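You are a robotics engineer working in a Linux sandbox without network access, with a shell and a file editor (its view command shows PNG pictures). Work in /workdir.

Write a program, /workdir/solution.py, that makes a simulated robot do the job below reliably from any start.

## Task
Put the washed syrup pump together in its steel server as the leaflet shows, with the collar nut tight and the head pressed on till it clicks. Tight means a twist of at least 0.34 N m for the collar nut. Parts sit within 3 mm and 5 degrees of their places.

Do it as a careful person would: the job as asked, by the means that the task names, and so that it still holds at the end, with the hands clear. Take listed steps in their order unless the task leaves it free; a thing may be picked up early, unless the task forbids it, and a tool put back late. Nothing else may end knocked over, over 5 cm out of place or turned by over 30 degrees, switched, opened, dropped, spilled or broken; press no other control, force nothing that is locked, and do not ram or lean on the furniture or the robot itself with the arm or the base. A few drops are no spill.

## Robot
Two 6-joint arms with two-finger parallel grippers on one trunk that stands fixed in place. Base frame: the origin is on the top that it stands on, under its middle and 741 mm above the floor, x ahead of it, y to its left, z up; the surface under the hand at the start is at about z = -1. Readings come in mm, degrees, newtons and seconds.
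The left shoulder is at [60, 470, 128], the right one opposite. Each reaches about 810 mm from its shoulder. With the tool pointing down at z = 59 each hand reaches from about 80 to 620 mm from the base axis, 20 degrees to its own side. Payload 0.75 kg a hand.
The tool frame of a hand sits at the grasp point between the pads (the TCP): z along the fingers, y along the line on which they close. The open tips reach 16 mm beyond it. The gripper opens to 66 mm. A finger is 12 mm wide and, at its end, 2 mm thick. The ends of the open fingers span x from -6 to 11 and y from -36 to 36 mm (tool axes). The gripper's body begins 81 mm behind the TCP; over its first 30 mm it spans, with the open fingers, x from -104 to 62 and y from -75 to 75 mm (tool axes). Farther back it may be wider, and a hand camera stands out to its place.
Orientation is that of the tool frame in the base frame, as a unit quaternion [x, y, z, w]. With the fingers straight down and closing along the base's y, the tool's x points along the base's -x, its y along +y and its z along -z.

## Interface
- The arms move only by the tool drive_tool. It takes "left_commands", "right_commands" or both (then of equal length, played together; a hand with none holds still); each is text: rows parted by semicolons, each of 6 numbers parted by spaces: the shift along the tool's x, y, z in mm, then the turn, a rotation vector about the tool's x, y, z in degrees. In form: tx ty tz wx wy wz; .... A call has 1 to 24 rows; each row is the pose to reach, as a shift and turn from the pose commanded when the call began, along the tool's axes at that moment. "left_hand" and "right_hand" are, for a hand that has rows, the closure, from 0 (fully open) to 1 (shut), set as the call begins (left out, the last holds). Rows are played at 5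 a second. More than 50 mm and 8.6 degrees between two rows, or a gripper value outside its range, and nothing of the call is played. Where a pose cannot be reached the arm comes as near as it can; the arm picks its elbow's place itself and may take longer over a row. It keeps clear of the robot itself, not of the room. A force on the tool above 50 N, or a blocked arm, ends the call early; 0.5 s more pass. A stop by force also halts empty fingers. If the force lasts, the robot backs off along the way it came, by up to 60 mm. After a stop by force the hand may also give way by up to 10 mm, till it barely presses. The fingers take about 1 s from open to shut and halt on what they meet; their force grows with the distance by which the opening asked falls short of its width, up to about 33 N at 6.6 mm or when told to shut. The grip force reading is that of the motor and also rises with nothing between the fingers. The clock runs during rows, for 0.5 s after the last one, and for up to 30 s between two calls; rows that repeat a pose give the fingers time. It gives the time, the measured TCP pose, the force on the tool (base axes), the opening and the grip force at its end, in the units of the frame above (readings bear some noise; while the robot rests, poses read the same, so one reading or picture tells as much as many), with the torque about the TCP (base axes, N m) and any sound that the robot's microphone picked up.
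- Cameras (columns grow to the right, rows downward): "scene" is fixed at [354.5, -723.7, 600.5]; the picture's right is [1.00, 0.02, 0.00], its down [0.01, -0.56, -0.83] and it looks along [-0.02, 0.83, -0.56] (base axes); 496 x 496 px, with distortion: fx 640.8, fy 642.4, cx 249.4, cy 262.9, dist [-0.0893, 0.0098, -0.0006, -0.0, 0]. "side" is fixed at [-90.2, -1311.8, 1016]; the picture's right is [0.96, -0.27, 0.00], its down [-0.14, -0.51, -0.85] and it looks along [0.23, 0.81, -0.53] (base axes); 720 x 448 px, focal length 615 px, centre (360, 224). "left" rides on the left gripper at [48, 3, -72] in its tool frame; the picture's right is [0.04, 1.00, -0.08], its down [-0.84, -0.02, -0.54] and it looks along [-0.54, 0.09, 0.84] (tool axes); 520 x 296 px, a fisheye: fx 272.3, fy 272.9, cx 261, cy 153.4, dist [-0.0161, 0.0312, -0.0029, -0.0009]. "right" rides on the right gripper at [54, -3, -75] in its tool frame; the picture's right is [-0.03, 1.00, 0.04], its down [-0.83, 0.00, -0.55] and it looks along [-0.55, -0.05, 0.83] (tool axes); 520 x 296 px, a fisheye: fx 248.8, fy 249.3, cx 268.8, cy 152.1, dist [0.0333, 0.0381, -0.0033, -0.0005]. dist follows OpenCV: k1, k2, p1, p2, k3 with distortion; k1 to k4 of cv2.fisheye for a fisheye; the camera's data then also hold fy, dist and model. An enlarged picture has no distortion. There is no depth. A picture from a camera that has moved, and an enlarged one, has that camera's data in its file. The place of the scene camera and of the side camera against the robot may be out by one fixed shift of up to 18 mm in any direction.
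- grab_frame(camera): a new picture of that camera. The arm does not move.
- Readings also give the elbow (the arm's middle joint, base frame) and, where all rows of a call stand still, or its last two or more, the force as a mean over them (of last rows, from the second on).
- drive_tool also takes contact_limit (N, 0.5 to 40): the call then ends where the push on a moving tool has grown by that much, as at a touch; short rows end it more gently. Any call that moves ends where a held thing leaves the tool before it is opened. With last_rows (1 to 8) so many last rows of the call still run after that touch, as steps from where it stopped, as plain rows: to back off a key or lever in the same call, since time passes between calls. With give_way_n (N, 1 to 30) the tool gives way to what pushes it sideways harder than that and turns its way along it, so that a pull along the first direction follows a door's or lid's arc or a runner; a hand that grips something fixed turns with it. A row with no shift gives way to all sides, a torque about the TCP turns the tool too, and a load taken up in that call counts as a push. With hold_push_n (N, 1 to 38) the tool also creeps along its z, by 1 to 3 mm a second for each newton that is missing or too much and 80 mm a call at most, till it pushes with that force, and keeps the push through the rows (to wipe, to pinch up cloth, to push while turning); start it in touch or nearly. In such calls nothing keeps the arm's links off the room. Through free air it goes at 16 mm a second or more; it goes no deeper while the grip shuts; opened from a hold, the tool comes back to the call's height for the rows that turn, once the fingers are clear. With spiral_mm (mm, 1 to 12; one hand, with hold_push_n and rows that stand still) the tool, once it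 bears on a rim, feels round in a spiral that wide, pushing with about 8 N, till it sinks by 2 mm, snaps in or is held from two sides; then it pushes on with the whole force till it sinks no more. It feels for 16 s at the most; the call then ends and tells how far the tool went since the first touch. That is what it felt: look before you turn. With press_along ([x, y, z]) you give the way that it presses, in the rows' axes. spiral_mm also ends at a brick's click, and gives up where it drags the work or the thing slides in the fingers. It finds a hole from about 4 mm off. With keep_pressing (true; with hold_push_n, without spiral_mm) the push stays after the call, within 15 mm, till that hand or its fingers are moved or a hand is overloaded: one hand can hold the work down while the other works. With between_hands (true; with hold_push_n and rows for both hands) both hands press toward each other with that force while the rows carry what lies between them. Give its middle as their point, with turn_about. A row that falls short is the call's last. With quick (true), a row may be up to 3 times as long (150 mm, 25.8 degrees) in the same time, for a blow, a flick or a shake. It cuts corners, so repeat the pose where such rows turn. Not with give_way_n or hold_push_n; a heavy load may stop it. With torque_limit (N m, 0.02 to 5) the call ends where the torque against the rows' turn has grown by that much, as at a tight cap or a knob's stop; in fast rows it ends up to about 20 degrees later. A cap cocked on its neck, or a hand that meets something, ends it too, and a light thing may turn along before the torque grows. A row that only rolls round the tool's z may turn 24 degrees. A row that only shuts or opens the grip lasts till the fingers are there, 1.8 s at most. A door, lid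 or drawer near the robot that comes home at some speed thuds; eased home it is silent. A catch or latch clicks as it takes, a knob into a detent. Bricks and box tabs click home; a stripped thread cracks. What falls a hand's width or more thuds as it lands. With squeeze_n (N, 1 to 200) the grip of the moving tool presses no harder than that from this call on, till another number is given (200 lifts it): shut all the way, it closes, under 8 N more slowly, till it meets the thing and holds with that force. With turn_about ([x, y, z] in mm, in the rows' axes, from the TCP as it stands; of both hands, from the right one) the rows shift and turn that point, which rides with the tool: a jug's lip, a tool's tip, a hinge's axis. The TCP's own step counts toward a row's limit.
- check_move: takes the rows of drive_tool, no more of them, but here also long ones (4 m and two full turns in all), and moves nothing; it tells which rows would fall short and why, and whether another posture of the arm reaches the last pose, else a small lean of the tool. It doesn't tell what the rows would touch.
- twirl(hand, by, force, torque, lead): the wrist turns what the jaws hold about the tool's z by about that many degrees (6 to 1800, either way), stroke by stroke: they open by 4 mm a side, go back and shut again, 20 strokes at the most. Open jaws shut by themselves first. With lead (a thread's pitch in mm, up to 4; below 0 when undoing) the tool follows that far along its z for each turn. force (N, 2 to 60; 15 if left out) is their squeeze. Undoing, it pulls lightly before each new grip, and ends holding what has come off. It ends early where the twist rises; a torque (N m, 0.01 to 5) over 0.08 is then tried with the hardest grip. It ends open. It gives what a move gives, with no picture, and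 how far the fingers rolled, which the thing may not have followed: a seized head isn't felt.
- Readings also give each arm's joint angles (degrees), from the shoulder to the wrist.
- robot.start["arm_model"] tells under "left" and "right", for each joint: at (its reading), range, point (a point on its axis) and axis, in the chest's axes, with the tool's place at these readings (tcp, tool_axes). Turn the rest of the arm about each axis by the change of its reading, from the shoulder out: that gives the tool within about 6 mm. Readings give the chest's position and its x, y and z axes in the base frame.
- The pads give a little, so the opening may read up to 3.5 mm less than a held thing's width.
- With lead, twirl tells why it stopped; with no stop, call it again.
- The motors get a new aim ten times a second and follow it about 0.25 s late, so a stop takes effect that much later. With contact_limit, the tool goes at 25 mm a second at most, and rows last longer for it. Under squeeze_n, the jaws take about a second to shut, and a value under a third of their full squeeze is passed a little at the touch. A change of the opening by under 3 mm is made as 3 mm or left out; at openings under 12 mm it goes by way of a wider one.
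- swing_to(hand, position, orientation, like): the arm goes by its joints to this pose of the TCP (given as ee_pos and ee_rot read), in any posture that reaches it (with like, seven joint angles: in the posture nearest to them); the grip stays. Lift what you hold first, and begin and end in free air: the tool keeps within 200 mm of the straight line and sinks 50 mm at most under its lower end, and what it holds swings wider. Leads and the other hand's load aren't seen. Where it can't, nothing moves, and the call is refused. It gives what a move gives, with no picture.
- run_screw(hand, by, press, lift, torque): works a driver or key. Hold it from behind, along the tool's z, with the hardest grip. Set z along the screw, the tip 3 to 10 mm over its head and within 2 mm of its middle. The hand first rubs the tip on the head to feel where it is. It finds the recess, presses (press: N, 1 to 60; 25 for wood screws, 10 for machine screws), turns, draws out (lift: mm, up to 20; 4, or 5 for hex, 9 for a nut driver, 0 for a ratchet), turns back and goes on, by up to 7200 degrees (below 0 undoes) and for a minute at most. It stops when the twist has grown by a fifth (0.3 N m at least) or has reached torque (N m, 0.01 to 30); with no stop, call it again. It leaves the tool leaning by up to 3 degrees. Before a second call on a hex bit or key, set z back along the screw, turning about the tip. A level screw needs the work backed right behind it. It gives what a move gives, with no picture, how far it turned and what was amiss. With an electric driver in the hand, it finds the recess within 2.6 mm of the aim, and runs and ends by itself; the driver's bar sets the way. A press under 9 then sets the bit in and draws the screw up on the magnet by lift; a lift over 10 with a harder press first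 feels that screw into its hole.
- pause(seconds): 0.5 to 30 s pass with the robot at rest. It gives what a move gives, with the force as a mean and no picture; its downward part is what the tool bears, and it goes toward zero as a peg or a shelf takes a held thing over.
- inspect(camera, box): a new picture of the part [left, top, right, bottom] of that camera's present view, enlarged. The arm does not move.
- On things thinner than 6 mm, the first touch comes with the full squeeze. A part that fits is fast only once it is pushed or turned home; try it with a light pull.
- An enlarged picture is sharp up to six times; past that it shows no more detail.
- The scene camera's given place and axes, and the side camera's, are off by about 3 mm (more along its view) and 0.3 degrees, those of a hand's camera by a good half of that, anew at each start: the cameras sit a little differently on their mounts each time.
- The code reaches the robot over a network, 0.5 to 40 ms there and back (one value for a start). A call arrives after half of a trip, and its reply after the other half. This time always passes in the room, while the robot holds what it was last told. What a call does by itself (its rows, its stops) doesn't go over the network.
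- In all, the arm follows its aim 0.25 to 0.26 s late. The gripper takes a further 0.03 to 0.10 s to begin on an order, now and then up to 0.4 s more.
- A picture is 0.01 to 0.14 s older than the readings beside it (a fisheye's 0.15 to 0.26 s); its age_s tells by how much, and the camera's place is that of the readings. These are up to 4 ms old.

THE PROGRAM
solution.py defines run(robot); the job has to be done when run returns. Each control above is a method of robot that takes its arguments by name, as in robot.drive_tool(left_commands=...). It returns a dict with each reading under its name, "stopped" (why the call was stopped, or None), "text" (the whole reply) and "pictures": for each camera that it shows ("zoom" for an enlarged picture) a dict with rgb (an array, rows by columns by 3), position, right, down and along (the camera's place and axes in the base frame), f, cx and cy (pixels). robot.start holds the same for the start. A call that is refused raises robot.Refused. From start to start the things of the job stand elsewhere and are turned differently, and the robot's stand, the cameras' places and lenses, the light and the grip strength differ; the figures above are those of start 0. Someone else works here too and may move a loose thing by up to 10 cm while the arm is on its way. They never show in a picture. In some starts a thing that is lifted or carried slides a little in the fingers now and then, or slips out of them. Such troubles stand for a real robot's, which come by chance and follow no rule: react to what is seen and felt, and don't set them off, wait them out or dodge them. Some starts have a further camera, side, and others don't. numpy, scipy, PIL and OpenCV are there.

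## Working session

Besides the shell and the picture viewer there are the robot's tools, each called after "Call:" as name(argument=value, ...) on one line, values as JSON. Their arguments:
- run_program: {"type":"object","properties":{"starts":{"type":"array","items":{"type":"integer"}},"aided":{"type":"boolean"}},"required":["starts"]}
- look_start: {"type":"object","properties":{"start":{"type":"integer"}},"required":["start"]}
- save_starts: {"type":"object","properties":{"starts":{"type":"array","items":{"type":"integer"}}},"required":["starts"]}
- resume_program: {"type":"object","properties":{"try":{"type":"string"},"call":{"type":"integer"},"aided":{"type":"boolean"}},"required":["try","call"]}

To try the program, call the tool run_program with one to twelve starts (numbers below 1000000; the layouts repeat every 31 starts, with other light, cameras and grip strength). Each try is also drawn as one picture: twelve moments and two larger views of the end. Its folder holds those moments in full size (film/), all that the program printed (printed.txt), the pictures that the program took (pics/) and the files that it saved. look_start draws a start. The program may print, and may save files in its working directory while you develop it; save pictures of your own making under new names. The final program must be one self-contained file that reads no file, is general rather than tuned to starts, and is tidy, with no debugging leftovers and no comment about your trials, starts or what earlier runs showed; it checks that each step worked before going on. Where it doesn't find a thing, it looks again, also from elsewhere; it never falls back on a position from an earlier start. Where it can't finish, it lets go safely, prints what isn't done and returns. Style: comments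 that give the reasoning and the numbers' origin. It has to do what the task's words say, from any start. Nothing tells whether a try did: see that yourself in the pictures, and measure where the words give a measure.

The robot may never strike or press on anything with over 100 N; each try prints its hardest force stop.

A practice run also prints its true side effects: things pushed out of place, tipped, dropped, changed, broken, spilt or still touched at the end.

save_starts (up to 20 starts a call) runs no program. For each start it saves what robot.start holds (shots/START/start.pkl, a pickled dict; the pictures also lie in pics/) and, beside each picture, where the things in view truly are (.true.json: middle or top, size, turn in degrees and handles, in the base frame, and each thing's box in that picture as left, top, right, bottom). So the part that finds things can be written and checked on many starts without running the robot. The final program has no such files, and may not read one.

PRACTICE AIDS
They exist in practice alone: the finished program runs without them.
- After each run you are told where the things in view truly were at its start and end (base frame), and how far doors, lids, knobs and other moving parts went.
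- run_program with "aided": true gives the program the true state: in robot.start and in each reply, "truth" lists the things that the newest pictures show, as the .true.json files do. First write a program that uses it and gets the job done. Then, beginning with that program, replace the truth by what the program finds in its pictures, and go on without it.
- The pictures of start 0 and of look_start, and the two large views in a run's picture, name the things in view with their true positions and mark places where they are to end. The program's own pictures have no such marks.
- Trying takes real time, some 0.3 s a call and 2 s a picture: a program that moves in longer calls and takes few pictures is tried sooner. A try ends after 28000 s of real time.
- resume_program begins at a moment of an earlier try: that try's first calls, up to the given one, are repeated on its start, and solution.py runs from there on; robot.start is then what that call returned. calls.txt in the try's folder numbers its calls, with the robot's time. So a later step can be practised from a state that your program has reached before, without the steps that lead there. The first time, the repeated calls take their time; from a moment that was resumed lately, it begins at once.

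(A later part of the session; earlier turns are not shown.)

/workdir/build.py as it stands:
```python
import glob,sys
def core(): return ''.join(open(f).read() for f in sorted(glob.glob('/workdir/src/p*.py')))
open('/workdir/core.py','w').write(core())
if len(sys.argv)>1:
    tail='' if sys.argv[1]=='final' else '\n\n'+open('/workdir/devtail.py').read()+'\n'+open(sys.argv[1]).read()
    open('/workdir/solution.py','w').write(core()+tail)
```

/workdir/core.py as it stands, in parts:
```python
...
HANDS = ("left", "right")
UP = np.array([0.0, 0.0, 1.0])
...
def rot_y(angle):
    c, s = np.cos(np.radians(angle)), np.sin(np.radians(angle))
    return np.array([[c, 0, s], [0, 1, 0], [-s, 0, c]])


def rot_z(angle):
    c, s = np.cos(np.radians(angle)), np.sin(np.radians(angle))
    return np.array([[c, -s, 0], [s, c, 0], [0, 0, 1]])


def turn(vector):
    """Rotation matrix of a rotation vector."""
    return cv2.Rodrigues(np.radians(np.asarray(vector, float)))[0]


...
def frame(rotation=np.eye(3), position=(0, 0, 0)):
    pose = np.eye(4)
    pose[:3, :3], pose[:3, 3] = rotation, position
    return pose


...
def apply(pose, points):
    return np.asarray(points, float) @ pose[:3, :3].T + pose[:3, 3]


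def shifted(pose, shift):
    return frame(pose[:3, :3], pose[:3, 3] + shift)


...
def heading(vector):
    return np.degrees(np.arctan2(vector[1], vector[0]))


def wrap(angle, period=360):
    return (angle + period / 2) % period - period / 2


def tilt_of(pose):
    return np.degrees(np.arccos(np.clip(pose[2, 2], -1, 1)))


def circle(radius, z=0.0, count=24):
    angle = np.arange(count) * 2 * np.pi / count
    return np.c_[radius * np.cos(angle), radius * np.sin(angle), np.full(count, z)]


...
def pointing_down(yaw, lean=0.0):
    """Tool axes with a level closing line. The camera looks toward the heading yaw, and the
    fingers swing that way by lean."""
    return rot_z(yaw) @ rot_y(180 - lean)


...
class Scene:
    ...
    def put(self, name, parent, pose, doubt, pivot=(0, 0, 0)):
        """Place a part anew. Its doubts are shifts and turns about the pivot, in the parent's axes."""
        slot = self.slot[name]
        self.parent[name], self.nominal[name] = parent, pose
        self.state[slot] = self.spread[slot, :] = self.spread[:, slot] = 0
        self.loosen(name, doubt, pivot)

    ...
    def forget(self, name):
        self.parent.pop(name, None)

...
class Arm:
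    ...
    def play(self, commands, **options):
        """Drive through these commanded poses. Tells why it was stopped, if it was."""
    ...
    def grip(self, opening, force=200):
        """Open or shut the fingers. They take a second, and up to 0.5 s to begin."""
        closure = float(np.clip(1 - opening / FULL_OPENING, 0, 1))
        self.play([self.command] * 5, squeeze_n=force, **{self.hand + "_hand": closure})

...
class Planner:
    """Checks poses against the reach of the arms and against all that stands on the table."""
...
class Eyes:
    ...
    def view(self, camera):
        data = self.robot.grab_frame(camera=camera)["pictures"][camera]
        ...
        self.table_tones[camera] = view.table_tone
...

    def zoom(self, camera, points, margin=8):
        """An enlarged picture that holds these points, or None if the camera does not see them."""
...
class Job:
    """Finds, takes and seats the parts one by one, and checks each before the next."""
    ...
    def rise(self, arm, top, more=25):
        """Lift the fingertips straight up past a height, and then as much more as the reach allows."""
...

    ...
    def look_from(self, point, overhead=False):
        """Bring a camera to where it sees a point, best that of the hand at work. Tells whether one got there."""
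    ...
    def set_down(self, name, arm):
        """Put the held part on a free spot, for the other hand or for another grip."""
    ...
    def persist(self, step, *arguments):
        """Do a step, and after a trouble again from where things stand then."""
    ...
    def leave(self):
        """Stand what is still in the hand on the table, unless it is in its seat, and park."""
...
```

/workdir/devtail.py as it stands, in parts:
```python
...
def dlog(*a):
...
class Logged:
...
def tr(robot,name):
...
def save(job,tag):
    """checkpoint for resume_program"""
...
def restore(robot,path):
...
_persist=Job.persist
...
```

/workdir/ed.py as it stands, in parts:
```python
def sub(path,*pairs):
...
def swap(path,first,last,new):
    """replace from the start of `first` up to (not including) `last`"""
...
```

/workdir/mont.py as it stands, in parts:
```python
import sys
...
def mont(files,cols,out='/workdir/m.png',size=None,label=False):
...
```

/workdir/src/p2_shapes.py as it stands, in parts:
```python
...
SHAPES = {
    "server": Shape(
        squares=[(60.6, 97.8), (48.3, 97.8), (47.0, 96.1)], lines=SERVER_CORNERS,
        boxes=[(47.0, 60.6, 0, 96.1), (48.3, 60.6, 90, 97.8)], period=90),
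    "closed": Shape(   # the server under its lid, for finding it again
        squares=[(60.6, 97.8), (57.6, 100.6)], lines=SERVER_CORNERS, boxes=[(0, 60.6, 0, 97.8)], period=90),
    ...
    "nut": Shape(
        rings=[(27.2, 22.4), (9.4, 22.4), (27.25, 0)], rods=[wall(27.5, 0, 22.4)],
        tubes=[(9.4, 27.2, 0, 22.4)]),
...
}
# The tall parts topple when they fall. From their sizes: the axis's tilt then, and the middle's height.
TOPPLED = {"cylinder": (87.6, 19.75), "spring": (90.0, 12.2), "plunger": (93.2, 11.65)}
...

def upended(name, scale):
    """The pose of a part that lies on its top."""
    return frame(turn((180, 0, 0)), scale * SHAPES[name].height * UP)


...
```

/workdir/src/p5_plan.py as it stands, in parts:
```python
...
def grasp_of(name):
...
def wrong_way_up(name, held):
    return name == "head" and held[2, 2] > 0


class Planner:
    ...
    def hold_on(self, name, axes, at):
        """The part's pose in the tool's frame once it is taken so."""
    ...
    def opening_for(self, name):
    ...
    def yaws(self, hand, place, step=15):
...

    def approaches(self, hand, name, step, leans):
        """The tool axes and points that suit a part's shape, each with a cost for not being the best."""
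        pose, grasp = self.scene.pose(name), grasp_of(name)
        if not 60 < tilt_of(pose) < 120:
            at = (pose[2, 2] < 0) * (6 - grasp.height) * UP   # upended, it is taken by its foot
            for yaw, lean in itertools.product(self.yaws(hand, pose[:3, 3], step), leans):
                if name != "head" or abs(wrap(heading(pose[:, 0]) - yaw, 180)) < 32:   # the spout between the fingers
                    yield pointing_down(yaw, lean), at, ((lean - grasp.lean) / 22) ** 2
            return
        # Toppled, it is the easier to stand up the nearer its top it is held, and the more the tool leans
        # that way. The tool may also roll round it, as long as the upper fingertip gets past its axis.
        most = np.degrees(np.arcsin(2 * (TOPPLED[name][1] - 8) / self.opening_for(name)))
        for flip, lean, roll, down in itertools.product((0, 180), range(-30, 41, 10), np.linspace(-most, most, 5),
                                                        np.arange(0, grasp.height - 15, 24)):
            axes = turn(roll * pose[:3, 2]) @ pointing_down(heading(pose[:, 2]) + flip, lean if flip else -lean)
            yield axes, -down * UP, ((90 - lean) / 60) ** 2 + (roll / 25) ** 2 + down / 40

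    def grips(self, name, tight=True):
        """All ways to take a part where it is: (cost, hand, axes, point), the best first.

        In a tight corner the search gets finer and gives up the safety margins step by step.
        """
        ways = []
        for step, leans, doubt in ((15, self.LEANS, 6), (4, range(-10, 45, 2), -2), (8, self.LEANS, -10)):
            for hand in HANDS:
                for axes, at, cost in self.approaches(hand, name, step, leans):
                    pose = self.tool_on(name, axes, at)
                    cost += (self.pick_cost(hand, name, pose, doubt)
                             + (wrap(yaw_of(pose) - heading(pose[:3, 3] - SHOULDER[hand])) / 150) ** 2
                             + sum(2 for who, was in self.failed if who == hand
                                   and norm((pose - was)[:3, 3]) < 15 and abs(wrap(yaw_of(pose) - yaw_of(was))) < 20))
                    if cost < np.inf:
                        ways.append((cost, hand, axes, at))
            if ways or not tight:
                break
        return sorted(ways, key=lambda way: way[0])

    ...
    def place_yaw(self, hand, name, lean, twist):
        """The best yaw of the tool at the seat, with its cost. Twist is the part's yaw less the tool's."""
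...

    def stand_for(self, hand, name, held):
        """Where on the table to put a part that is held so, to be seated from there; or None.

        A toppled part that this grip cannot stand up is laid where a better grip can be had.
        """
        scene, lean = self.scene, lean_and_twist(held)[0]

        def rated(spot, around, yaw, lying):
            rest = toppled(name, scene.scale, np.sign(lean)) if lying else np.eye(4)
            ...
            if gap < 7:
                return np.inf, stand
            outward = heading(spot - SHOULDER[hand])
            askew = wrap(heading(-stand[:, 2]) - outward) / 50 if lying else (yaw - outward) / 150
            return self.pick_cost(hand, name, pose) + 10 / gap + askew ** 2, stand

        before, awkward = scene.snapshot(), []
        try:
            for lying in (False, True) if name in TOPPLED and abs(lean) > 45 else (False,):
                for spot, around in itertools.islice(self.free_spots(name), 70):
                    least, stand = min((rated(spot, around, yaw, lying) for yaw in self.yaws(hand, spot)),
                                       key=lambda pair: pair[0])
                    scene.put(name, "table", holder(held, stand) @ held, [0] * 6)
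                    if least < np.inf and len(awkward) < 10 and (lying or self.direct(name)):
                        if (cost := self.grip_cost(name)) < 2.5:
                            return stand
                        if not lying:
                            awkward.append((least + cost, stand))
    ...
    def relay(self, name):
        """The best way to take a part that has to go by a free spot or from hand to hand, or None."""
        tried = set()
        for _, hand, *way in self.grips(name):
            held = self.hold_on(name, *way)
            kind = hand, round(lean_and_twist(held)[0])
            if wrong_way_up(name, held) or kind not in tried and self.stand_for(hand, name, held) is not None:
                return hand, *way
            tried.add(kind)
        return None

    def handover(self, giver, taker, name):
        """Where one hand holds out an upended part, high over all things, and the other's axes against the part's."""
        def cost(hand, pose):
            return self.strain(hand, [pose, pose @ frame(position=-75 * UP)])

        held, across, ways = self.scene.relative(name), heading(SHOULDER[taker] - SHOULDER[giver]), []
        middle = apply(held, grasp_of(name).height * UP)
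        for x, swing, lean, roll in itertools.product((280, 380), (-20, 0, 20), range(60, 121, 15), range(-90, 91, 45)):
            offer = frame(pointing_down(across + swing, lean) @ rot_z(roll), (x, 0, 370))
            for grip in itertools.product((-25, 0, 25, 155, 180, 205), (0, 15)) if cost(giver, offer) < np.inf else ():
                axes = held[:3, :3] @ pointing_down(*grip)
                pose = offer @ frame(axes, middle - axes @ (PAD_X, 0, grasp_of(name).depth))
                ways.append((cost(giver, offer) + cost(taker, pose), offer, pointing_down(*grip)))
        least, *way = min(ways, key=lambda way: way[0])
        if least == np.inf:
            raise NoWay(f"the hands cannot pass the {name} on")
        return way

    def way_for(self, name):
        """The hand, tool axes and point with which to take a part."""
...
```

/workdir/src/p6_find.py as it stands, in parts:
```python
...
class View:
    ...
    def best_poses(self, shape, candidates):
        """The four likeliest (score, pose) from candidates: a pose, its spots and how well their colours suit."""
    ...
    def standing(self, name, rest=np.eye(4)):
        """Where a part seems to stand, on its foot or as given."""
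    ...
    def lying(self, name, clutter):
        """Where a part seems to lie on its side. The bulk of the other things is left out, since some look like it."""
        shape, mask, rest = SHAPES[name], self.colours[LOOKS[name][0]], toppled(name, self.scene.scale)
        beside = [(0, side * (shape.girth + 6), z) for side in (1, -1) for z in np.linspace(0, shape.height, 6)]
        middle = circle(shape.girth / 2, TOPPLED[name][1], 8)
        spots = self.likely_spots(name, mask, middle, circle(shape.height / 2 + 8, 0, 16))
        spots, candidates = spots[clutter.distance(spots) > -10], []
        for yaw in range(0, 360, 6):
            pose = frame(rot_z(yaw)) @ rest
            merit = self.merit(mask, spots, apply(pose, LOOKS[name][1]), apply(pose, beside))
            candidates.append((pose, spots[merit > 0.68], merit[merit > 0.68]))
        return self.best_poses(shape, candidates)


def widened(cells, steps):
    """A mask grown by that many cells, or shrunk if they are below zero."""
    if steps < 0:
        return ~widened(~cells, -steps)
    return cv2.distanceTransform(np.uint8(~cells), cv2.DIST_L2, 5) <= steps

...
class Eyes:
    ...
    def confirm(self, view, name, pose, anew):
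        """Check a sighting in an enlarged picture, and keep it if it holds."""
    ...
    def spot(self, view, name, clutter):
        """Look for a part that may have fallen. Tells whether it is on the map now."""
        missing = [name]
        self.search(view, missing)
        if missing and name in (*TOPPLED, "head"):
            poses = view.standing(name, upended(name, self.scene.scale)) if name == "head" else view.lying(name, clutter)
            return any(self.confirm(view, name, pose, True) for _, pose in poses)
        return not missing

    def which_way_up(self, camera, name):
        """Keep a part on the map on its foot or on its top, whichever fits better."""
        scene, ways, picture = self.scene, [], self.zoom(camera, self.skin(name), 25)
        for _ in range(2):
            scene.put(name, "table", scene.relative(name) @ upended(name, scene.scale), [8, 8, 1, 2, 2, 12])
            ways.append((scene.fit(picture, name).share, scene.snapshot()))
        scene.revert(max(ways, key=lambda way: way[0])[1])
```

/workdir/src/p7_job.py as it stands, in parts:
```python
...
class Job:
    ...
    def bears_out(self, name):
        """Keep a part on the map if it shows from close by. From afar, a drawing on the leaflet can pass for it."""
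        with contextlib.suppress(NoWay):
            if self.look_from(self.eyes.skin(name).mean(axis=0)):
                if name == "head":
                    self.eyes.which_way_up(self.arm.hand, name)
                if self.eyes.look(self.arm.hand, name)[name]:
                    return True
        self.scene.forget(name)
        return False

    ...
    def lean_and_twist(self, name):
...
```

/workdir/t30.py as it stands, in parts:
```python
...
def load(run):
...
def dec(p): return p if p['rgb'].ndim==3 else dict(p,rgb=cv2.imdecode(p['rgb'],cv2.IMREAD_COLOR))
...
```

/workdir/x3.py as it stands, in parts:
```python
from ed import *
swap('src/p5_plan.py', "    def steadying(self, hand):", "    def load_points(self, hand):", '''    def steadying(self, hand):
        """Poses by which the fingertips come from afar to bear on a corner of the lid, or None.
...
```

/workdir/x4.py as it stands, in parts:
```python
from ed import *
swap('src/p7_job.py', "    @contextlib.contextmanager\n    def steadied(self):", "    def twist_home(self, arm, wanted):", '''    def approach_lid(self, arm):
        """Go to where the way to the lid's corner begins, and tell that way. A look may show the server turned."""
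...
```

```bash
cd /workdir; cat > e17.py <<'E'
Planner.place_yaw=lambda s,hand,name,lean,twist:(0 if -15<lean<46 else np.inf,0)
def run(robot):
    R=Logged(robot);job=Job(R);job.persist(job.survey);rng=np.random.default_rng(int(abs(robot.start['left_ee_pos'][0])*10))
    def drop(name):
        arm=job.arm;h=rng.uniform(50,150)
        job.rise(arm,0,h);o=min(66,arm.opening+8)
        v=rng.normal(size=3)*[6,6,0]+[0,0,8]
        arm.play([shifted(arm.command,v*k) for k in (1,2,3,3,3,3)],**{arm.hand+'_hand':1-o/66})
        arm.grip(66);R.pause(seconds=3);job.scene.forget(name);job.eyes.view('scene');t=tr(R,name)
        if not t: job.eyes.view(arm.hand);t=tr(R,name)
        dlog('DROP',name,round(h),t);return t and t[0][2]
    out=[]
    for name,count in (('head',4),('nut',2),('ring',2)):
        try:
            _persist(job,job.fetch,name)
            for k in range(count):
                tilt=drop(name);out.append((name,tilt));save(job,f'{name}{k}')
                if name!='head' and tilt!=0:
                    t=tr(R,name)
                    if t and job.look_from(np.array(t[0][0])): job.eyes.zoom(job.arm.hand,circle(30,0)+t[0][0]);dlog('PIC',R.n)
                    break
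                _persist(job,job.fetch,name)
            else: job.set_down(name,job.arm)
        except (GiveUp,Trouble) as e: out.append(repr(e))
    print(out)
    job.leave()
E
python3 build.py e17.py
```

```text
(no output)
```

Call:
run_program(starts=[283,285,163,279], aided=true)

```text
start 283: the program ran to its end; ended at 338 s after 227 calls; force stops 0; side effects: none; picture: runs/055_start283/film.png
truly, at the start (base frame, mm): syrup server middle [467.0, 324.0, 46.0], turned -102.0 degrees; server lid middle [310.0, 309.0, 13.0], turned -94.0 degrees; pump cylinder middle [370.0, 46.0, 47.0], turned -44.0 degrees; valve ball middle [437.0, 95.0, 5.0], turned 127.0 degrees; pump spring middle [391.0, 212.0, 20.0], turned 90.0 degrees; pump plunger middle [249.0, -18.0, 48.0], turned 64.0 degrees; portion ring middle [202.0, 167.0, 6.0], turned -61.0 degrees; valve ball middle [440.0, -13.0, 5.0], turned -160.0 degrees; collar nut middle [441.0, -79.0, 10.0], turned 29.0 degrees; pump head middle [294.0, 169.0, 13.0], turned 49.0 degrees; leaflet middle [535.0, -428.0, 142.0], turned -92.0 degrees; letter tile middle [337.0, 422.0, 5.0], turned -55.0 degrees; letter tile middle [208.0, 447.0, 5.0], turned -146.0 degrees; letter tile middle [343.0, 503.0, 5.0], turned -104.0 degrees; letter tile middle [254.0, 520.0, 5.0], turned -1.0 degrees; letter tile middle [454.0, 506.0, 5.0], turned 22.0 degrees
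truly, at the end (base frame, mm): syrup server middle [467.0, 324.0, 46.0], turned -102.0 degrees; server lid middle [310.0, 309.0, 13.0], turned -94.0 degrees; pump cylinder middle [370.0, 46.0, 47.0], turned -44.0 degrees; pump spring middle [391.0, 212.0, 20.0], turned 90.0 degrees; pump plunger middle [249.0, -18.0, 48.0], turned 64.0 degrees; portion ring middle [258.0, 169.0, 6.0], turned -108.0 degrees; collar nut middle [441.0, -79.0, 10.0], turned 29.0 degrees; pump head middle [294.0, 177.0, 13.0], turned 68.0 degrees; letter tile middle [250.0, 612.0, 5.0], turned -70.0 degrees; letter tile middle [254.0, 520.0, 5.0], turned -1.0 degrees; letter tile middle [343.0, 503.0, 5.0], turned -104.0 degrees; letter tile middle [415.0, 609.0, 5.0], turned -48.0 degrees; letter tile middle [208.0, 447.0, 5.0], turned -146.0 degrees; letter tile middle [337.0, 422.0, 5.0], turned -55.0 degrees; letter tile middle [454.0, 506.0, 5.0], turned 22.0 degrees; leaflet middle [535.0, -428.0, 142.0], turned -92.0 degrees
#78 head TROUBLE the head is not where it was
["Bump('stopped in row 5 (left hand): the held thing left the tool; the commanded pose is now the measured one')", "GiveUp('the head cannot be found')", ('ring', 180)]

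start 285: the program ran to its end; ended at 677 s after 449 calls; force stops 0; side effects: pump rest was pushed out of place; picture: runs/055_start285/film.png
truly, at the start (base frame, mm): syrup server middle [416.0, -204.0, 43.0], turned -78.0 degrees; server lid middle [285.0, 200.0, 9.0], turned -1.0 degrees; pump cylinder middle [439.0, -37.0, 44.0], turned -106.0 degrees; valve ball middle [284.0, -303.0, 1.0], turned -89.0 degrees; pump spring middle [456.0, 229.0, 16.0], turned 146.0 degrees; pump plunger middle [226.0, 48.0, 45.0], turned 72.0 degrees; portion ring middle [224.0, -265.0, 1.0], turned -176.0 degrees; valve ball middle [501.0, -94.0, 1.0], turned 75.0 degrees; collar nut middle [391.0, -353.0, 5.0], turned -83.0 degrees; pump head middle [324.0, 63.0, 9.0], turned -164.0 degrees; ball rest middle [267.0, -64.0, -2.0], turned -86.0 degrees; leaflet middle [554.0, -539.0, 128.0], turned -90.0 degrees; scrap tray middle [298.0, -401.0, 5.0], turned -62.0 degrees; letter tile middle [344.0, 315.0, 2.0], turned -40.0 degrees; letter tile middle [268.0, 333.0, 2.0], turned -134.0 degrees; leaflet middle [678.0, -65.0, 128.0], turned -90.0 degrees
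truly, at the end (base frame, mm): syrup server middle [416.0, -204.0, 43.0], turned -78.0 degrees; server lid middle [285.0, 200.0, 9.0], turned -1.0 degrees; pump cylinder middle [439.0, -37.0, 44.0], turned -106.0 degrees; valve ball middle [284.0, -303.0, 1.0], turned -89.0 degrees; pump spring middle [456.0, 229.0, 16.0], turned 146.0 degrees; pump plunger middle [226.0, 48.0, 45.0], turned 72.0 degrees; portion ring middle [199.0, -252.0, 1.0], turned -60.0 degrees; valve ball middle [501.0, -94.0, 1.0], turned 75.0 degrees; collar nut middle [166.0, -24.0, 5.0], turned -99.0 degrees; pump head middle [147.0, -256.0, 9.0], turned 10.0 degrees; letter tile middle [324.0, 466.0, 2.0], turned -77.0 degrees; letter tile middle [210.0, 465.0, 2.0], turned -129.0 degrees; letter board middle [352.0, 703.0, 2.0], turned -89.0 degrees; letter tile middle [253.0, 419.0, 2.0], turned -35.0 degrees; scrap tray middle [298.0, -401.0, 5.0], turned -62.0 degrees; letter tile middle [419.0, 458.0, 2.0], turned -54.0 degrees
[('head', 0), ('head', 180), ('head', 180), ('head', 69), "GiveUp('the head cannot be found')", ('nut', 0), ('nut', 0), ('ring', 180)]

start 163: the program ran to its end; ended at 710 s after 413 calls; force stops 0; side effects: none; picture: runs/055_start163/film.png
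truly, at the start (base frame, mm): syrup server middle [377.0, -50.0, 42.0], turned -91.0 degrees; server lid middle [237.0, 138.0, 10.0], turned -176.0 degrees; pump cylinder middle [438.0, -226.0, 43.0], turned -163.0 degrees; valve ball middle [189.0, -69.0, 1.0], turned -82.0 degrees; pump spring middle [395.0, 242.0, 16.0], turned 56.0 degrees; pump plunger middle [430.0, 154.0, 44.0], turned -102.0 degrees; portion ring middle [464.0, -28.0, 2.0], turned 40.0 degrees; valve ball middle [92.0, -66.0, 1.0], turned 68.0 degrees; collar nut middle [365.0, -234.0, 6.0], turned -129.0 degrees; pump head middle [107.0, 6.0, 9.0], turned -99.0 degrees; scrap tray middle [215.0, -372.0, 7.0], turned -117.0 degrees; letter tile middle [269.0, 293.0, 2.0], turned -93.0 degrees; ball rest middle [258.0, -62.0, -1.0], turned -62.0 degrees; letter tile middle [290.0, 355.0, 2.0], turned -80.0 degrees; letter tile middle [412.0, 372.0, 2.0], turned 0.0 degrees; leaflet middle [496.0, -517.0, 119.0], turned -55.0 degrees
truly, at the end (base frame, mm): syrup server middle [419.0, 63.0, 42.0], turned -91.0 degrees; server lid middle [235.0, 141.0, 10.0], turned -174.0 degrees; pump cylinder middle [438.0, -226.0, 43.0], turned -163.0 degrees; valve ball middle [189.0, -69.0, 1.0], turned -82.0 degrees; pump spring middle [395.0, 242.0, 16.0], turned 56.0 degrees; pump plunger middle [430.0, 154.0, 44.0], turned -102.0 degrees; portion ring middle [197.0, 26.0, 2.0], turned 48.0 degrees; valve ball middle [53.0, -132.0, 1.0], turned 66.0 degrees; collar nut middle [323.0, -371.0, 22.0], turned -104.0 degrees; pump head middle [291.0, 90.0, 9.0], turned 171.0 degrees; letter tile middle [210.0, 552.0, 2.0], turned -35.0 degrees; leaflet middle [496.0, -517.0, 119.0], turned -55.0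 degrees; letter tile middle [342.0, 496.0, 2.0], turned -44.0 degrees; letter tile middle [316.0, 423.0, 2.0], turned -91.0 degrees; letter tile middle [433.0, 491.0, 2.0], turned -60.0 degrees; letter tile middle [214.0, 369.0, 2.0], turned 33.0 degrees
#136 None TROUBLE no clear way for the left hand
[('head', 180), ('head', 0), "GiveUp('no hand can bring the head to the server')", ('nut', 0), ('nut', 90), ('ring', 0), ('ring', 0)]

start 279: the program ran to its end; ended at 723 s after 446 calls; force stops 0; side effects: none; picture: runs/055_start279/film.png
truly, at the start (base frame, mm): syrup server middle [210.0, -220.0, 48.0], turned 171.0 degrees; server lid middle [376.0, 213.0, 14.0], turned 129.0 degrees; pump cylinder middle [425.0, -15.0, 49.0], turned 98.0 degrees; valve ball middle [278.0, 126.0, 6.0], turned 143.0 degrees; pump spring middle [514.0, 163.0, 21.0], turned 98.0 degrees; pump plunger middle [325.0, 95.0, 50.0], turned 1.0 degrees; portion ring middle [374.0, -103.0, 6.0], turned -32.0 degrees; valve ball middle [211.0, -37.0, 6.0], turned 92.0 degrees; collar nut middle [409.0, -187.0, 10.0], turned -19.0 degrees; pump head middle [151.0, 29.0, 14.0], turned -66.0 degrees; ball rest middle [291.0, -3.0, 3.0], turned -94.0 degrees; leaflet middle [652.0, 49.0, 123.0], turned -87.0 degrees; letter tile middle [293.0, 342.0, 6.0], turned -58.0 degrees; scrap tray middle [334.0, -402.0, 9.0], turned -107.0 degrees; letter tile middle [206.0, 345.0, 6.0], turned -100.0 degrees; letter tile middle [385.0, 403.0, 6.0], turned 25.0 degrees
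truly, at the end (base frame, mm): syrup server middle [210.0, -220.0, 48.0], turned 171.0 degrees; server lid middle [376.0, 213.0, 14.0], turned 129.0 degrees; pump cylinder middle [441.0, 8.0, 49.0], turned 102.0 degrees; valve ball middle [278.0, 126.0, 6.0], turned 143.0 degrees; pump spring middle [514.0, 163.0, 21.0], turned 98.0 degrees; pump plunger middle [325.0, 95.0, 50.0], turned 1.0 degrees; portion ring middle [148.0, -23.0, 6.0], turned 47.0 degrees; valve ball middle [211.0, -37.0, 6.0], turned 92.0 degrees; collar nut middle [406.0, -234.0, 10.0], turned 178.0 degrees; pump head middle [205.0, 63.0, 14.0], turned 158.0 degrees; letter tile middle [204.0, 481.0, 6.0], turned -95.0 degrees; letter tile middle [342.0, 465.0, 6.0], turned -128.0 degrees; letter board middle [338.0, 704.0, 8.0], turned -87.0 degrees; letter tile middle [416.0, 483.0, 6.0], turned -83.0 degrees; letter tile middle [222.0, 407.0, 6.0], turned -1.0 degrees; scrap tray middle [333.0, -410.0, 9.0], turned -100.0 degrees
#296 None TROUBLE the nut is not where it was
#336 None TROUBLE the ring is not where it was
[('head', 180), ('head', 180), ('head', 180), ('head', 0), ('nut', 180), ('ring', 0), ('ring', 0)]
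```

```bash
cd /workdir; for r in 283 285 163 279; do echo == $r; grep -v '^  #' runs/055_start$r/dev.txt | grep 'DROP\|turn_over\|TROUBLE\|bears\|raised\|PIC\|CK head\|find' | cut -c1-150; done; grep confirm runs/055_start283/dev.txt | grep head | tail -22
```

```text
== 283
#78 set_down raised Lost('the head is not where it was')
#78 fetch raised Lost('the head is not where it was')
TROUBLE head the head is not where it was
#194 find head False cpu52
DROP ring 126 [([258.0, 169.0, 6.0], -108.0, 180, [-1.0, 12.0])]
PIC 222
== 285
DROP head 55 [([361.0, 62.0, 9.0], 164.0, 0, [-6.0, 23.0])]
CK head0 call 77
#84 bears_out head (array([359.37,  40.46,  -5.96]), 0) 
#84 find head True 
DROP head 109 [([312.0, 119.0, 9.0], -60.0, 180, [-6.0, 23.0])]
CK head1 call 104
#115 bears_out head (array([294.88, 108.18,  22.84]), 180) 
#115 find head True 
#153 turn_over head open 43.2 lean/twist [ 14.7 155. ] mid [ 4.87 -0.01  9.49] 
DROP head 81 [([360.0, 77.0, 9.0], 160.0, 180, [-6.0, 23.0])]
CK head2 call 158
#167 bears_out head (array([367.74, 100.86,  22.93]), 180) 
#167 find head True 
#209 turn_over head open 42.8 lean/twist [ 14.4 -28.8] mid [2.57 0.01 9.39] 
DROP head 93 [([147.0, -256.0, 9.0], 10.0, 69, [-25.0, 44.0])]
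CK head3 call 214
#322 find head False cpu34
DROP nut 52 [([403.0, -380.0, 5.0], -119.0, 0, [-6.0, 17.0])]
#349 bears_out nut (array([ 406.55, -377.53,   -4.9 ]), 0) 
#349 find nut True 
DROP nut 110 [([398.0, -379.0, 5.0], -122.0, 0, [-6.0, 17.0])]
#378 bears_out nut False 
#386 bears_out nut (array([ 385.55, -329.24,   -5.03]), 0) 
#386 find nut True 
DROP ring 82 [([199.0, -252.0, 1.0], -60.0, 180, [-6.0, 8.0])]
PIC 444
== 163
DROP head 103 [([90.0, -31.0, 9.0], 45.0, 180, [-5.0, 24.0])]
CK head0 call 120
#135 bears_out head (array([106.61, -46.1 ,  25.65]), 180) 
#135 find head True 
#136 take raised NoWay('no clear way for the left hand')
#136 fetch raised NoWay('no clear way for the left hand')
TROUBLE None no clear way for the left hand
#181 turn_over head open 41.5 lean/twist [14.8 27.5] mid [ 3.21  0.1  10.03] 
DROP head 111 [([291.0, 90.0, 9.0], 171.0, 0, [-5.0, 24.0])]
CK head1 call 186
#195 bears_out head (array([289.74,  65.84,  -3.4 ]), 0) 
#195 find head True 
#200 bears_out head (array([289.98,  65.61,  -3.78]), 0) 
DROP nut 72 [([370.0, -245.0, 6.0], -120.0, 0, [-5.0, 17.0])]
#262 bears_out nut (array([ 367.28, -245.63,   -3.2 ]), 0) 
#262 find nut True 
DROP nut 85 [([323.0, -371.0, 22.0], -104.0, 90, [-14.0, 58.0])]
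PIC 292
DROP ring 88 [([454.0, -37.0, 2.0], 43.0, 0, [-5.0, 8.0])]
#330 bears_out ring (array([454.76, -41.8 ,  -3.22]), 0) 
#330 find ring True 
DROP ring 129 [([445.0, -55.0, 2.0], 50.0, 0, [-5.0, 8.0])]
#369 bears_out ring (array([444.04, -59.67,  -3.19]), 0) 
#369 find ring True 
== 279
DROP head 145 [([216.0, 111.0, 14.0], 10.0, 180, [-1.0, 29.0])]
CK head0 call 73
#81 bears_out head (array([224.45,  86.9 ,  25.09]), 180) 
#81 find head True 
#125 turn_over head open 43.6 lean/twist [ 15.6 154.8] mid [ 3.52 -0.03  9.59] 
DROP head 88 [([324.0, -74.0, 14.0], 172.0, 180, [-1.0, 29.0])]
CK head1 call 130
#140 bears_out head (array([332.02, -50.87,  25.79]), 180) 
#140 find head True 
#180 turn_over head open 43.6 lean/twist [ 14.4 155.1] mid [3.9  0.09 8.58] 
DROP head 123 [([493.0, -160.0, 14.0], 175.0, 180, [-1.0, 29.0])]
CK head2 call 185
#195 bears_out head (array([ 500.26, -135.94,   26.75]), 180) 
#195 find head True 
#239 turn_over head open 43.6 lean/twist [  15.5 -155.3] mid [2.54 0.13 9.16] 
DROP head 102 [([589.0, -209.0, 14.0], 80.0, 0, [-1.0, 29.0])]
CK head3 call 244
#255 bears_out head (array([ 569.  , -205.17,   -2.3 ]), 0) 
#255 find head True 
#296 take raised Lost('the nut is not where it was')
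#296 fetch raised Lost('the nut is not where it was')
TROUBLE None the nut is not where it was
#307 bears_out nut (array([ 388.93, -223.23,   -2.83]), 0) 
#307 find nut True 
DROP nut 88 [([406.0, -234.0, 10.0], 178.0, 180, [-1.0, 22.0])]
PIC 331
#336 take raised Lost('the ring is not where it was')
#336 fetch raised Lost('the ring is not where it was')
TROUBLE None the ring is not where it was
#346 bears_out ring (array([ 420.64, -360.38,   -2.82]), 0) 
#346 find ring True 
DROP ring 133 [([394.0, -354.0, 6.0], -143.0, 0, [-1.0, 13.0])]
#376 bears_out ring (array([ 397.74, -352.81,   -2.8 ]), 0) 
#376 find ring True 
DROP ring 141 [([384.0, -352.0, 6.0], -150.0, 0, [-1.0, 13.0])]
#403 bears_out ring (array([ 387.32, -351.47,   -2.99]), 0) 
#403 find ring True 
  #127 confirm right head 1  score 0.58 err 451 share 0.28 n 170 sur 1.1 False
  #128 confirm right head 1 lying score 0.55 err 447 share 0.29 n 183 sur 1.4 False
  #135 confirm right head 1  score 0.59 err 10 share 0.26 n 183 sur 1.0 False
  #136 confirm right head 1 lying score 0.58 err 3 share 0.22 n 188 sur 1.9 False
  #140 confirm right head 1  score 0.60 err 6 share 0.34 n 184 sur 2.7 False
  #141 confirm right head 1 lying score 0.59 err 3 share 0.31 n 182 sur 3.9 False
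  #143 confirm scene head 1  score 0.59 err 8 share 0.24 n 172 sur 1.5 False
  #144 confirm scene head 1  score 0.57 err 435 share 0.29 n 170 sur 1.1 False
  #145 confirm scene head 1 lying score 0.60 err 12 share 0.27 n 190 sur 2.2 False
  #146 confirm scene head 1 lying score 0.56 err 439 share 0.27 n 198 sur 0.7 False
  #156 confirm left head 1  score 0.68 err 14 share 0.28 n 185 sur 1.3 False
  #157 confirm left head 1 lying score 0.58 err 20 share 0.23 n 183 sur 3.3 False
  #164 confirm left head 1  score 0.63 err 787 share 0.18 n 178 sur 2.2 False
  #165 confirm left head 1  score 0.57 err 781 share 0.26 n 172 sur 3.6 False
  #166 confirm left head 1 lying score 0.64 err 774 share 0.15 n 195 sur 3.7 False
  #167 confirm left head 1 lying score 0.57 err 771 share 0.21 n 187 sur 2.8 False
  #171 confirm left head 1  score 0.64 err 10 share 0.16 n 165 sur 1.6 False
  #172 confirm left head 1 lying score 0.65 err 14 share 0.28 n 196 sur 0.9 False
  #188 confirm right head 1  score 0.58 err 7 share 0.17 n 184 sur 1.3 False
  #189 confirm right head 1 lying score 0.56 err 3 share 0.20 n 185 sur 1.3 False
  #193 confirm right head 1  score 0.65 err 14 share 0.35 n 173 sur 0.9 False
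  #194 confirm right head 1 lying score 0.60 err 3 share 0.38 n 178 sur 3.8 False
```

```bash
cd /workdir; ls runs/055_start283/pics | grep zoom.png | tr '\n' ' ' | cut -c1-1500; echo; grep confirm runs/055_start28[35]/dev.txt | grep head | awk '{for(i=1;i<NF;i++) if($i=="err" && $(i+1)<30 && $4!="scene") printf "%s%s ", substr($1,15,3), $2}'
```

```text
007_zoom.png 008_zoom.png 009_zoom.png 010_zoom.png 011_zoom.png 012_zoom.png 013_zoom.png 015_zoom.png 016_zoom.png 017_zoom.png 018_zoom.png 019_zoom.png 020_zoom.png 026_zoom.png 027_zoom.png 050_zoom.png 074_zoom.png 076_zoom.png 078_zoom.png 086_zoom.png 093_zoom.png 100_zoom.png 102_zoom.png 103_zoom.png 112_zoom.png 113_zoom.png 119_zoom.png 123_zoom.png 124_zoom.png 136_zoom.png 137_zoom.png 145_zoom.png 150_zoom.png 151_zoom.png 158_zoom.png 159_zoom.png 164_zoom.png 165_zoom.png 167_zoom.png 168_zoom.png 169_zoom.png 170_zoom.png 181_zoom.png 182_zoom.png 190_zoom.png 191_zoom.png 192_zoom.png 193_zoom.png 197_zoom.png 198_zoom.png 216_zoom.png 217_zoom.png 222_zoom.png 223_zoom.png 231_zoom.png 233_zoom.png 235_zoom.png 244_zoom.png 253_zoom.png 

283#100 283#104 283#105 283#115 283#116 283#123 283#135 283#136 283#140 283#141 283#156 283#157 283#171 283#172 283#188 283#189 283#193 283#194 285#79 285#238 285#239 285#243 285#246 285#257 285#258 285#271 285#272 285#289 285#293 285#296 285#307 285#308 285#321 285#322 
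```

```bash
cd /workdir; cat > pk.py <<'E'
# pk.py cols size run:call,call ...
exec(open('/workdir/t30.py').read())
from mont import mont
ims=[];lab=[]
for a in sys.argv[3:]:
    run,ns=a.split(':');ns=[int(n) for n in ns.split(',')]
    for i,(n,kw,r) in enumerate(load(run)):
        if i in ns:
            p=r['pictures'];ims.append(dec(p.get('zoom') or list(p.values())[0])['rgb']);lab.append(f'{run} {i}')
        if i>max(ns): break
mont(ims,int(sys.argv[1]),size=int(sys.argv[2]),label=lab)
E
python3 pk.py 5 300 055_start283:78,100,115,156,222 055_start285:238,257,271,444 055_start279:331; sed -n '/take head/,/TROUBLE/p' runs/055_start283/dev.txt | head -20 | cut -c1-200
```

```text
#72 take head left open 41.6 lean/twist [ 9.7 12.5] mid [3.34 0.14 9.25] 
#72 fetch head  cpu9
#73 heard None stopped stopped in row 5 (left hand): the held thing left the tool; the commanded pose is now the measured one
#73 direct head ('left', -76, 10, 0) 
#73 stand_for left head (array([168.,  24.,   0.]), -76, 0) 
  #78 l hea:0/80/0.0!
#78 set_down raised Lost('the head is not where it was')
#78 fetch raised Lost('the head is not where it was')
TROUBLE head the head is not where it was
```

View /workdir/m.png

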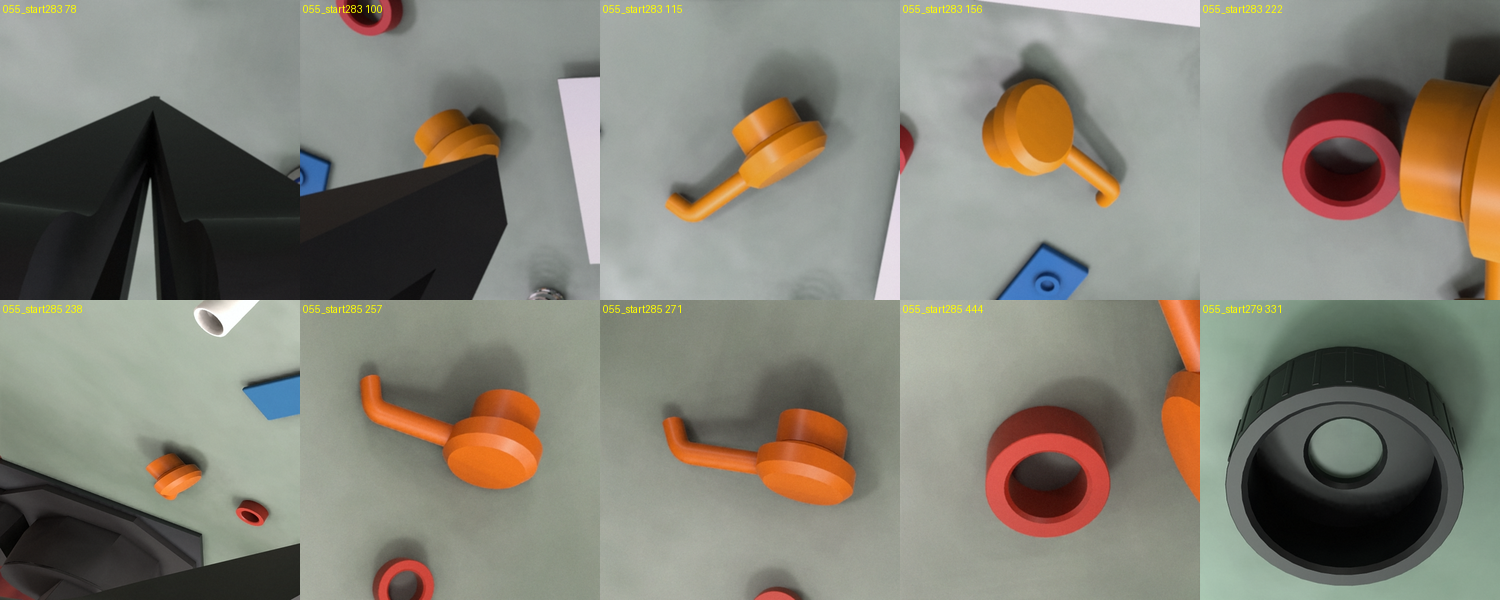

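```bash
cd /workdir; python3 - <<'E'
from ed import *
swap('src/p2_shapes.py','# The tall parts topple when they fall.','def upended','''# A part that falls may land on its side. From their sizes: the axis's tilt then, and the middle's height.
TOPPLED = {"cylinder": (87.6, 19.75), "spring": (90.0, 12.2), "plunger": (93.2, 11.65),
           "nut": (90.0, 27.4), "ring": (90.0, 14.6), "head": (68.6, 19.9)}
SPOUT_ROLL = 78.4            # the toppled head rolls till its spout, this far from straight down, meets the table
UPENDING = ("nut", "head")   # these may land on their tops; the ring is alike at both ends


def toppled(name, scale, side=1):
    """The pose of a part that lies with its middle over the origin and its top toward this side of x."""
    tilt, height = TOPPLED[name]
    axes = rot_y(side * tilt)
    return frame(axes, scale * (height * UP - SHAPES[name].height / 2 * axes[:, 2]))


''')
sub('src/p2_shapes.py','(9.4, 22.4), (27.25, 0)]','(9.4, 22.4), (27.25, 0), (24.3, 0)]')
sub('src/p6_find.py',
'''circle(shape.height / 2 + 8, 0, 16))''','''circle(max(shape.height / 2, shape.girth) + 8, 0, 16))''',
'''        for yaw in range(0, 360, 6):
            pose = frame(rot_z(yaw)) @ rest
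''','''        for yaw, roll in itertools.product(range(0, 360, 6), (SPOUT_ROLL, -SPOUT_ROLL) if name == "head" else [0]):
            pose = frame(rot_z(yaw)) @ rest @ frame(rot_z(roll))
''',
'''        return self.best_poses(shape, candidates)
''','''        return self.best_poses(shape, candidates)

    def fallen(self, name, clutter):
        if name in UPENDING:
            yield from self.standing(name, upended(name, self.scene.scale))
        if name in TOPPLED:
            yield from self.lying(name, clutter)
''',
'''        if missing and name in (*TOPPLED, "head"):
            poses = view.standing(name, upended(name, self.scene.scale)) if name == "head" else view.lying(name, clutter)
            return any(self.confirm(view, name, pose, True) for _, pose in poses)
        return not missing
''','''        return not missing or any(self.confirm(view, name, pose, True) for _, pose in view.fallen(name, clutter))
''',
'''"""Keep a part on the map on its foot or on its top, whichever fits better."""''',
'''"""Keep a part on the map as it is or end over end, whichever fits better."""''',
'''[8, 8, 1, 2, 2, 12]''','''[8, 8, 1, 2, 2, 12]''')
sub('src/p7_job.py','''                if name == "head":
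                    self.eyes.which_way_up''','''                if name in UPENDING:
                    self.eyes.which_way_up''')
swap('src/p5_plan.py','    def approaches(self','    def grips(self','''    def approaches(self, hand, name, step, leans):
        """The tool axes and points that suit a part's shape, each with a cost for not being the best."""
        pose, grasp = self.scene.pose(name), grasp_of(name)
        if not 60 < tilt_of(pose) < 120:
            at = (pose[2, 2] < 0) * (6 - grasp.height) * UP   # upended, it is taken by its foot
            for yaw, lean in itertools.product(self.yaws(hand, pose[:3, 3], step), leans):
                spout = abs(wrap(heading(pose[:, 0]) - yaw, 180)) * (name == "head")   # it stays between the fingers
                if spout < 52:
                    yield pointing_down(yaw, lean), at, ((lean - grasp.lean) / 22) ** 2 + 3 * (spout > 32)
            return
        # Toppled, it is the easier to stand up the nearer its top it is held, and the more the tool leans
        # that way. The tool may also roll round it, as long as the upper fingertip gets past its axis.
        most = np.degrees(np.arcsin(2 * (TOPPLED[name][1] - 8) / self.opening_for(name)))
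        rolls = [27 * np.sign(pose[2, 1])] if name == "head" else np.linspace(-most, most, 5)   # over the spout
        for flip, lean, roll, down in itertools.product((0, 180), range(-30, 41, 10), rolls,
                                                        np.arange(0, max(1, grasp.height - 15), 24)):
            axes = turn(roll * pose[:3, 2]) @ pointing_down(heading(pose[:, 2]) + flip, lean if flip else -lean)
            yield axes, -down * UP, ((90 - lean) / 60) ** 2 + (roll / 25) ** 2 + down / 40

''')
sub('src/p5_plan.py',
'''    return name == "head" and held[2, 2] > 0
''','''    """Whether a part is held by its foot, with its top pointing on along the fingers."""
    return name in UPENDING and tilt_of(held) < 50
''',
'''    def stand_for(self, hand, name, held):''','''    def stand_for(self, hand, name, held, manners=(False, True)):''',
'''            for lying in (False, True) if name in TOPPLED and abs(lean) > 45 else (False,):
''','''            for lying in manners:
                if lying and (name not in TOPPLED or abs(lean) < 45):
                    break
''',
'''        for _, hand, *way in self.grips(name):
            held = self.hold_on(name, *way)
            kind = hand, round(lean_and_twist(held)[0])
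            if wrong_way_up(name, held) or kind not in tried and self.stand_for(hand, name, held) is not None:
''','''        for lying, (_, hand, *way) in itertools.product((False, True), self.grips(name)):
            held = self.hold_on(name, *way)
            kind = lying, hand, round(lean_and_twist(held)[0])
            if wrong_way_up(name, held) or kind not in tried and self.stand_for(hand, name, held, [lying]) is not None:
''',
'''        middle = apply(held, grasp_of(name).height * UP)
''','''        middle = apply(held, grasp_of(name).height * UP)
        between_fingers = heading(held[1]) * (name != "head")   # the giver's fingers, or the spout
        grips = [pointing_down(between_fingers + yaw, lean) for yaw in (-20, 0, 20, 160, 180, 200) for lean in (0, 15)]
''',
'''            for grip in itertools.product((-25, 0, 25, 155, 180, 205), (0, 15)) if cost(giver, offer) < np.inf else ():
                axes = held[:3, :3] @ pointing_down(*grip)
''','''            for grip in grips if cost(giver, offer) < np.inf else []:
                axes = held[:3, :3] @ grip
''',
'''offer, pointing_down(*grip)))''','''offer, grip))''')
E
sed -n '/def stand_for/,/def relay/p' src/p5_plan.py
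```

```text
    def stand_for(self, hand, name, held, manners=(False, True)):
        """Where on the table to put a part that is held so, to be seated from there; or None.

        A toppled part that this grip cannot stand up is laid where a better grip can be had.
        """
        scene, lean = self.scene, lean_and_twist(held)[0]

        def rated(spot, around, yaw, lying):
            rest = toppled(name, scene.scale, np.sign(lean)) if lying else np.eye(4)
            stand = frame(rot_z(yaw), (*spot[:2], 0)) @ rest
            pose = shifted(holder(held, stand), scene.table * UP)
            gap = shape_of(name).distance(apply(inverse(pose @ held), around + 10 * UP)).min(initial=20)
            if gap < 7:
                return np.inf, stand
            outward = heading(spot - SHOULDER[hand])
            askew = wrap(heading(-stand[:, 2]) - outward) / 50 if lying else (yaw - outward) / 150
            return self.pick_cost(hand, name, pose) + 10 / gap + askew ** 2, stand

        before, awkward = scene.snapshot(), []
        try:
            for lying in manners:
                if lying and (name not in TOPPLED or abs(lean) < 45):
                    break
                for spot, around in itertools.islice(self.free_spots(name), 70):
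                    least, stand = min((rated(spot, around, yaw, lying) for yaw in self.yaws(hand, spot)),
                                       key=lambda pair: pair[0])
                    scene.put(name, "table", holder(held, stand) @ held, [0] * 6)
                    if least < np.inf and len(awkward) < 10 and (lying or self.direct(name)):
                        if (cost := self.grip_cost(name)) < 2.5:
                            return stand
                        if not lying:
                            awkward.append((least + cost, stand))
                if awkward:
                    return min(awkward, key=lambda pair: pair[0])[1]
        finally:
            scene.revert(before)
        return None

    def relay(self, name):
```

```bash
cd /workdir; python3 - <<'E'
from ed import *
sub('src/p5_plan.py',
'''held, manners=(False, True)):''','''held, may_lie=True):''',
'''            for lying in manners:
                if lying and (name not in TOPPLED or abs(lean) < 45):
                    break
''','''            for lying in (False, True) if may_lie and name in TOPPLED and abs(lean) > 45 else (False,):
''',
'''        for lying, (_, hand, *way) in''','''        for may_lie, (_, hand, *way) in''',
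'''kind = lying, hand,''','''kind = may_lie, hand,''',
'''held, [lying]) is not None''','''held, may_lie) is not None''')
E
cat > t72.py <<'E'
exec(open('/workdir/t30.py').read())
for name in ('nut','ring','head'):
  job=restore(None,f'050_start285/ck_{name}.pkl');s,p=job.scene,job.plan
  rests=[toppled(name,s.scale)@frame(rot_z(78.4*(name=='head')))]+[upended(name,s.scale)]*(name=='nut')
  for rest in rests:
   for xy in ((350,-20),(300,250)):
    out=[]
    for yaw in (0,70,140,210,280):
      s.put(name,'table',frame(rot_z(yaw),(*xy,0))@rest,[1]*6)
      t=time.time()
      try: hand,*way=p.way_for(name)
      except GiveUp: out.append('NONE');continue
      held=p.hold_on(name,*way);lt=lean_and_twist(held)
      if wrong_way_up(name,held):
        s.put(name,hand,held,[1]*6);other=[h for h in HANDS if h!=hand][0];offer,axes=p.handover(hand,other,name);k='H%.2f'%(held[:3,:3]@axes)[1,1]
      elif p.place_yaw(hand,name,*lt)[0]<np.inf: k='direct'
      else: k=round(tilt_of(p.stand_for(hand,name,held)))
      out.append(f'{hand[0]}{round(180-tilt_of(way[0]))}>{round(lt[0])} {k} {time.time()-t:.0f}s')
    print(name,round(tilt_of(rest)),xy,out,flush=True)
E
python3 t72.py
```

```text
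nut 90 (350, -20) ['r35>60 90 43s', 'l40>50 0 29s', 'r40>50 0 32s', 'l40>50 0 27s', 'r20>-70 90 39s']
nut 90 (300, 250) ['l43>50 0 13s', 'l10>-80 90 30s', 'l20>-70 90 32s', 'l40>50 0 21s', 'l43>50 0 31s']
nut 180 (350, -20) ['r0>-180 H-0.00 8s', 'r0>-180 H-0.00 8s', 'r0>-180 H-0.00 8s', 'r0>-180 H-0.00 8s', 'r0>-180 H0.00 7s']
nut 180 (300, 250) ['l0>-180 H-0.00 4s', 'l0>-180 H0.00 4s', 'l0>-180 H0.00 4s', 'l0>-180 H0.00 4s', 'l0>-180 H-0.00 4s']
ring 90 (350, -20) ['r10>80 90 50s', 'l43>50 0 36s', 'r43>50 0 51s', 'l41>50 0 17s', 'r22>-70 90 38s']
Still running in the background as job /tmp/bash_jobs.1000/521d938feb69 (pid 16981).
```

```bash
cd /workdir; cat /tmp/bash_jobs.1000/521d938feb69/stdout /tmp/bash_jobs.1000/521d938feb69/stderr | tail -8; cat /tmp/bash_jobs.1000/521d938feb69/rc; ps aux --sort=-%cpu | head -4 | cut -c1-150
```

```text
nut 90 (350, -20) ['r35>60 90 43s', 'l40>50 0 29s', 'r40>50 0 32s', 'l40>50 0 27s', 'r20>-70 90 39s']
nut 90 (300, 250) ['l43>50 0 13s', 'l10>-80 90 30s', 'l20>-70 90 32s', 'l40>50 0 21s', 'l43>50 0 31s']
nut 180 (350, -20) ['r0>-180 H-0.00 8s', 'r0>-180 H-0.00 8s', 'r0>-180 H-0.00 8s', 'r0>-180 H-0.00 8s', 'r0>-180 H0.00 7s']
nut 180 (300, 250) ['l0>-180 H-0.00 4s', 'l0>-180 H0.00 4s', 'l0>-180 H0.00 4s', 'l0>-180 H0.00 4s', 'l0>-180 H-0.00 4s']
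ring 90 (350, -20) ['r10>80 90 50s', 'l43>50 0 36s', 'r43>50 0 51s', 'l41>50 0 17s', 'r22>-70 90 38s']
ring 90 (300, 250) ['l43>50 0 15s', 'l13>-80 90 25s', 'l20>-70 90 27s', 'l40>50 0 21s', 'l30>60 90 38s']
USER       PID %CPU %MEM    VSZ   RSS TTY      STAT START   TIME COMMAND
root         1  0.5  0.3  67744 15228 ?        S<Ll Jan04   7:30 /process_api --firecracker-init --addr 0.0.0.0:2024 --max-ws-buffer-size 32768 --bloccat: /tmp/bash_jobs.1000/521d938feb69/rc: No such file or directory
```

```bash
cd /workdir; kill -INT 16985; sleep 1; tail -30 /tmp/bash_jobs.1000/521d938feb69/stderr | cut -c1-120; sed -i "s/for name in ('nut','ring','head')/for name in sys.argv[1:]/" t72.py; tail -5 /tmp/mock/dev.txt
```

```text
Traceback (most recent call last):
  File "/workdir/t72.py", line 11, in <module>
    try: hand,*way=p.way_for(name)
                   ~~~~~~~~~^^^^^^
  File "<string>", line 1541, in way_for
  File "<string>", line 2874, in g
  File "<string>", line 1512, in relay
  File "<string>", line 2874, in g
  File "<string>", line 1492, in stand_for
  File "<string>", line 1492, in <genexpr>
  File "<string>", line 1486, in rated
  File "<string>", line 1304, in pick_cost
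  File "<string>", line 1264, in room
  File "<string>", line 1250, in distance
  File "<string>", line 415, in distance
KeyboardInterrupt
#0 relay head ('left', -29, 37, 0) 
#0 direct head ('right', 44, 10, 0) 
#0 stand_for left head (array([200.,  24.,   0.]), -13, 0) 
#0 direct head ('right', -139, 37, 0) 
#0 direct head None 
```

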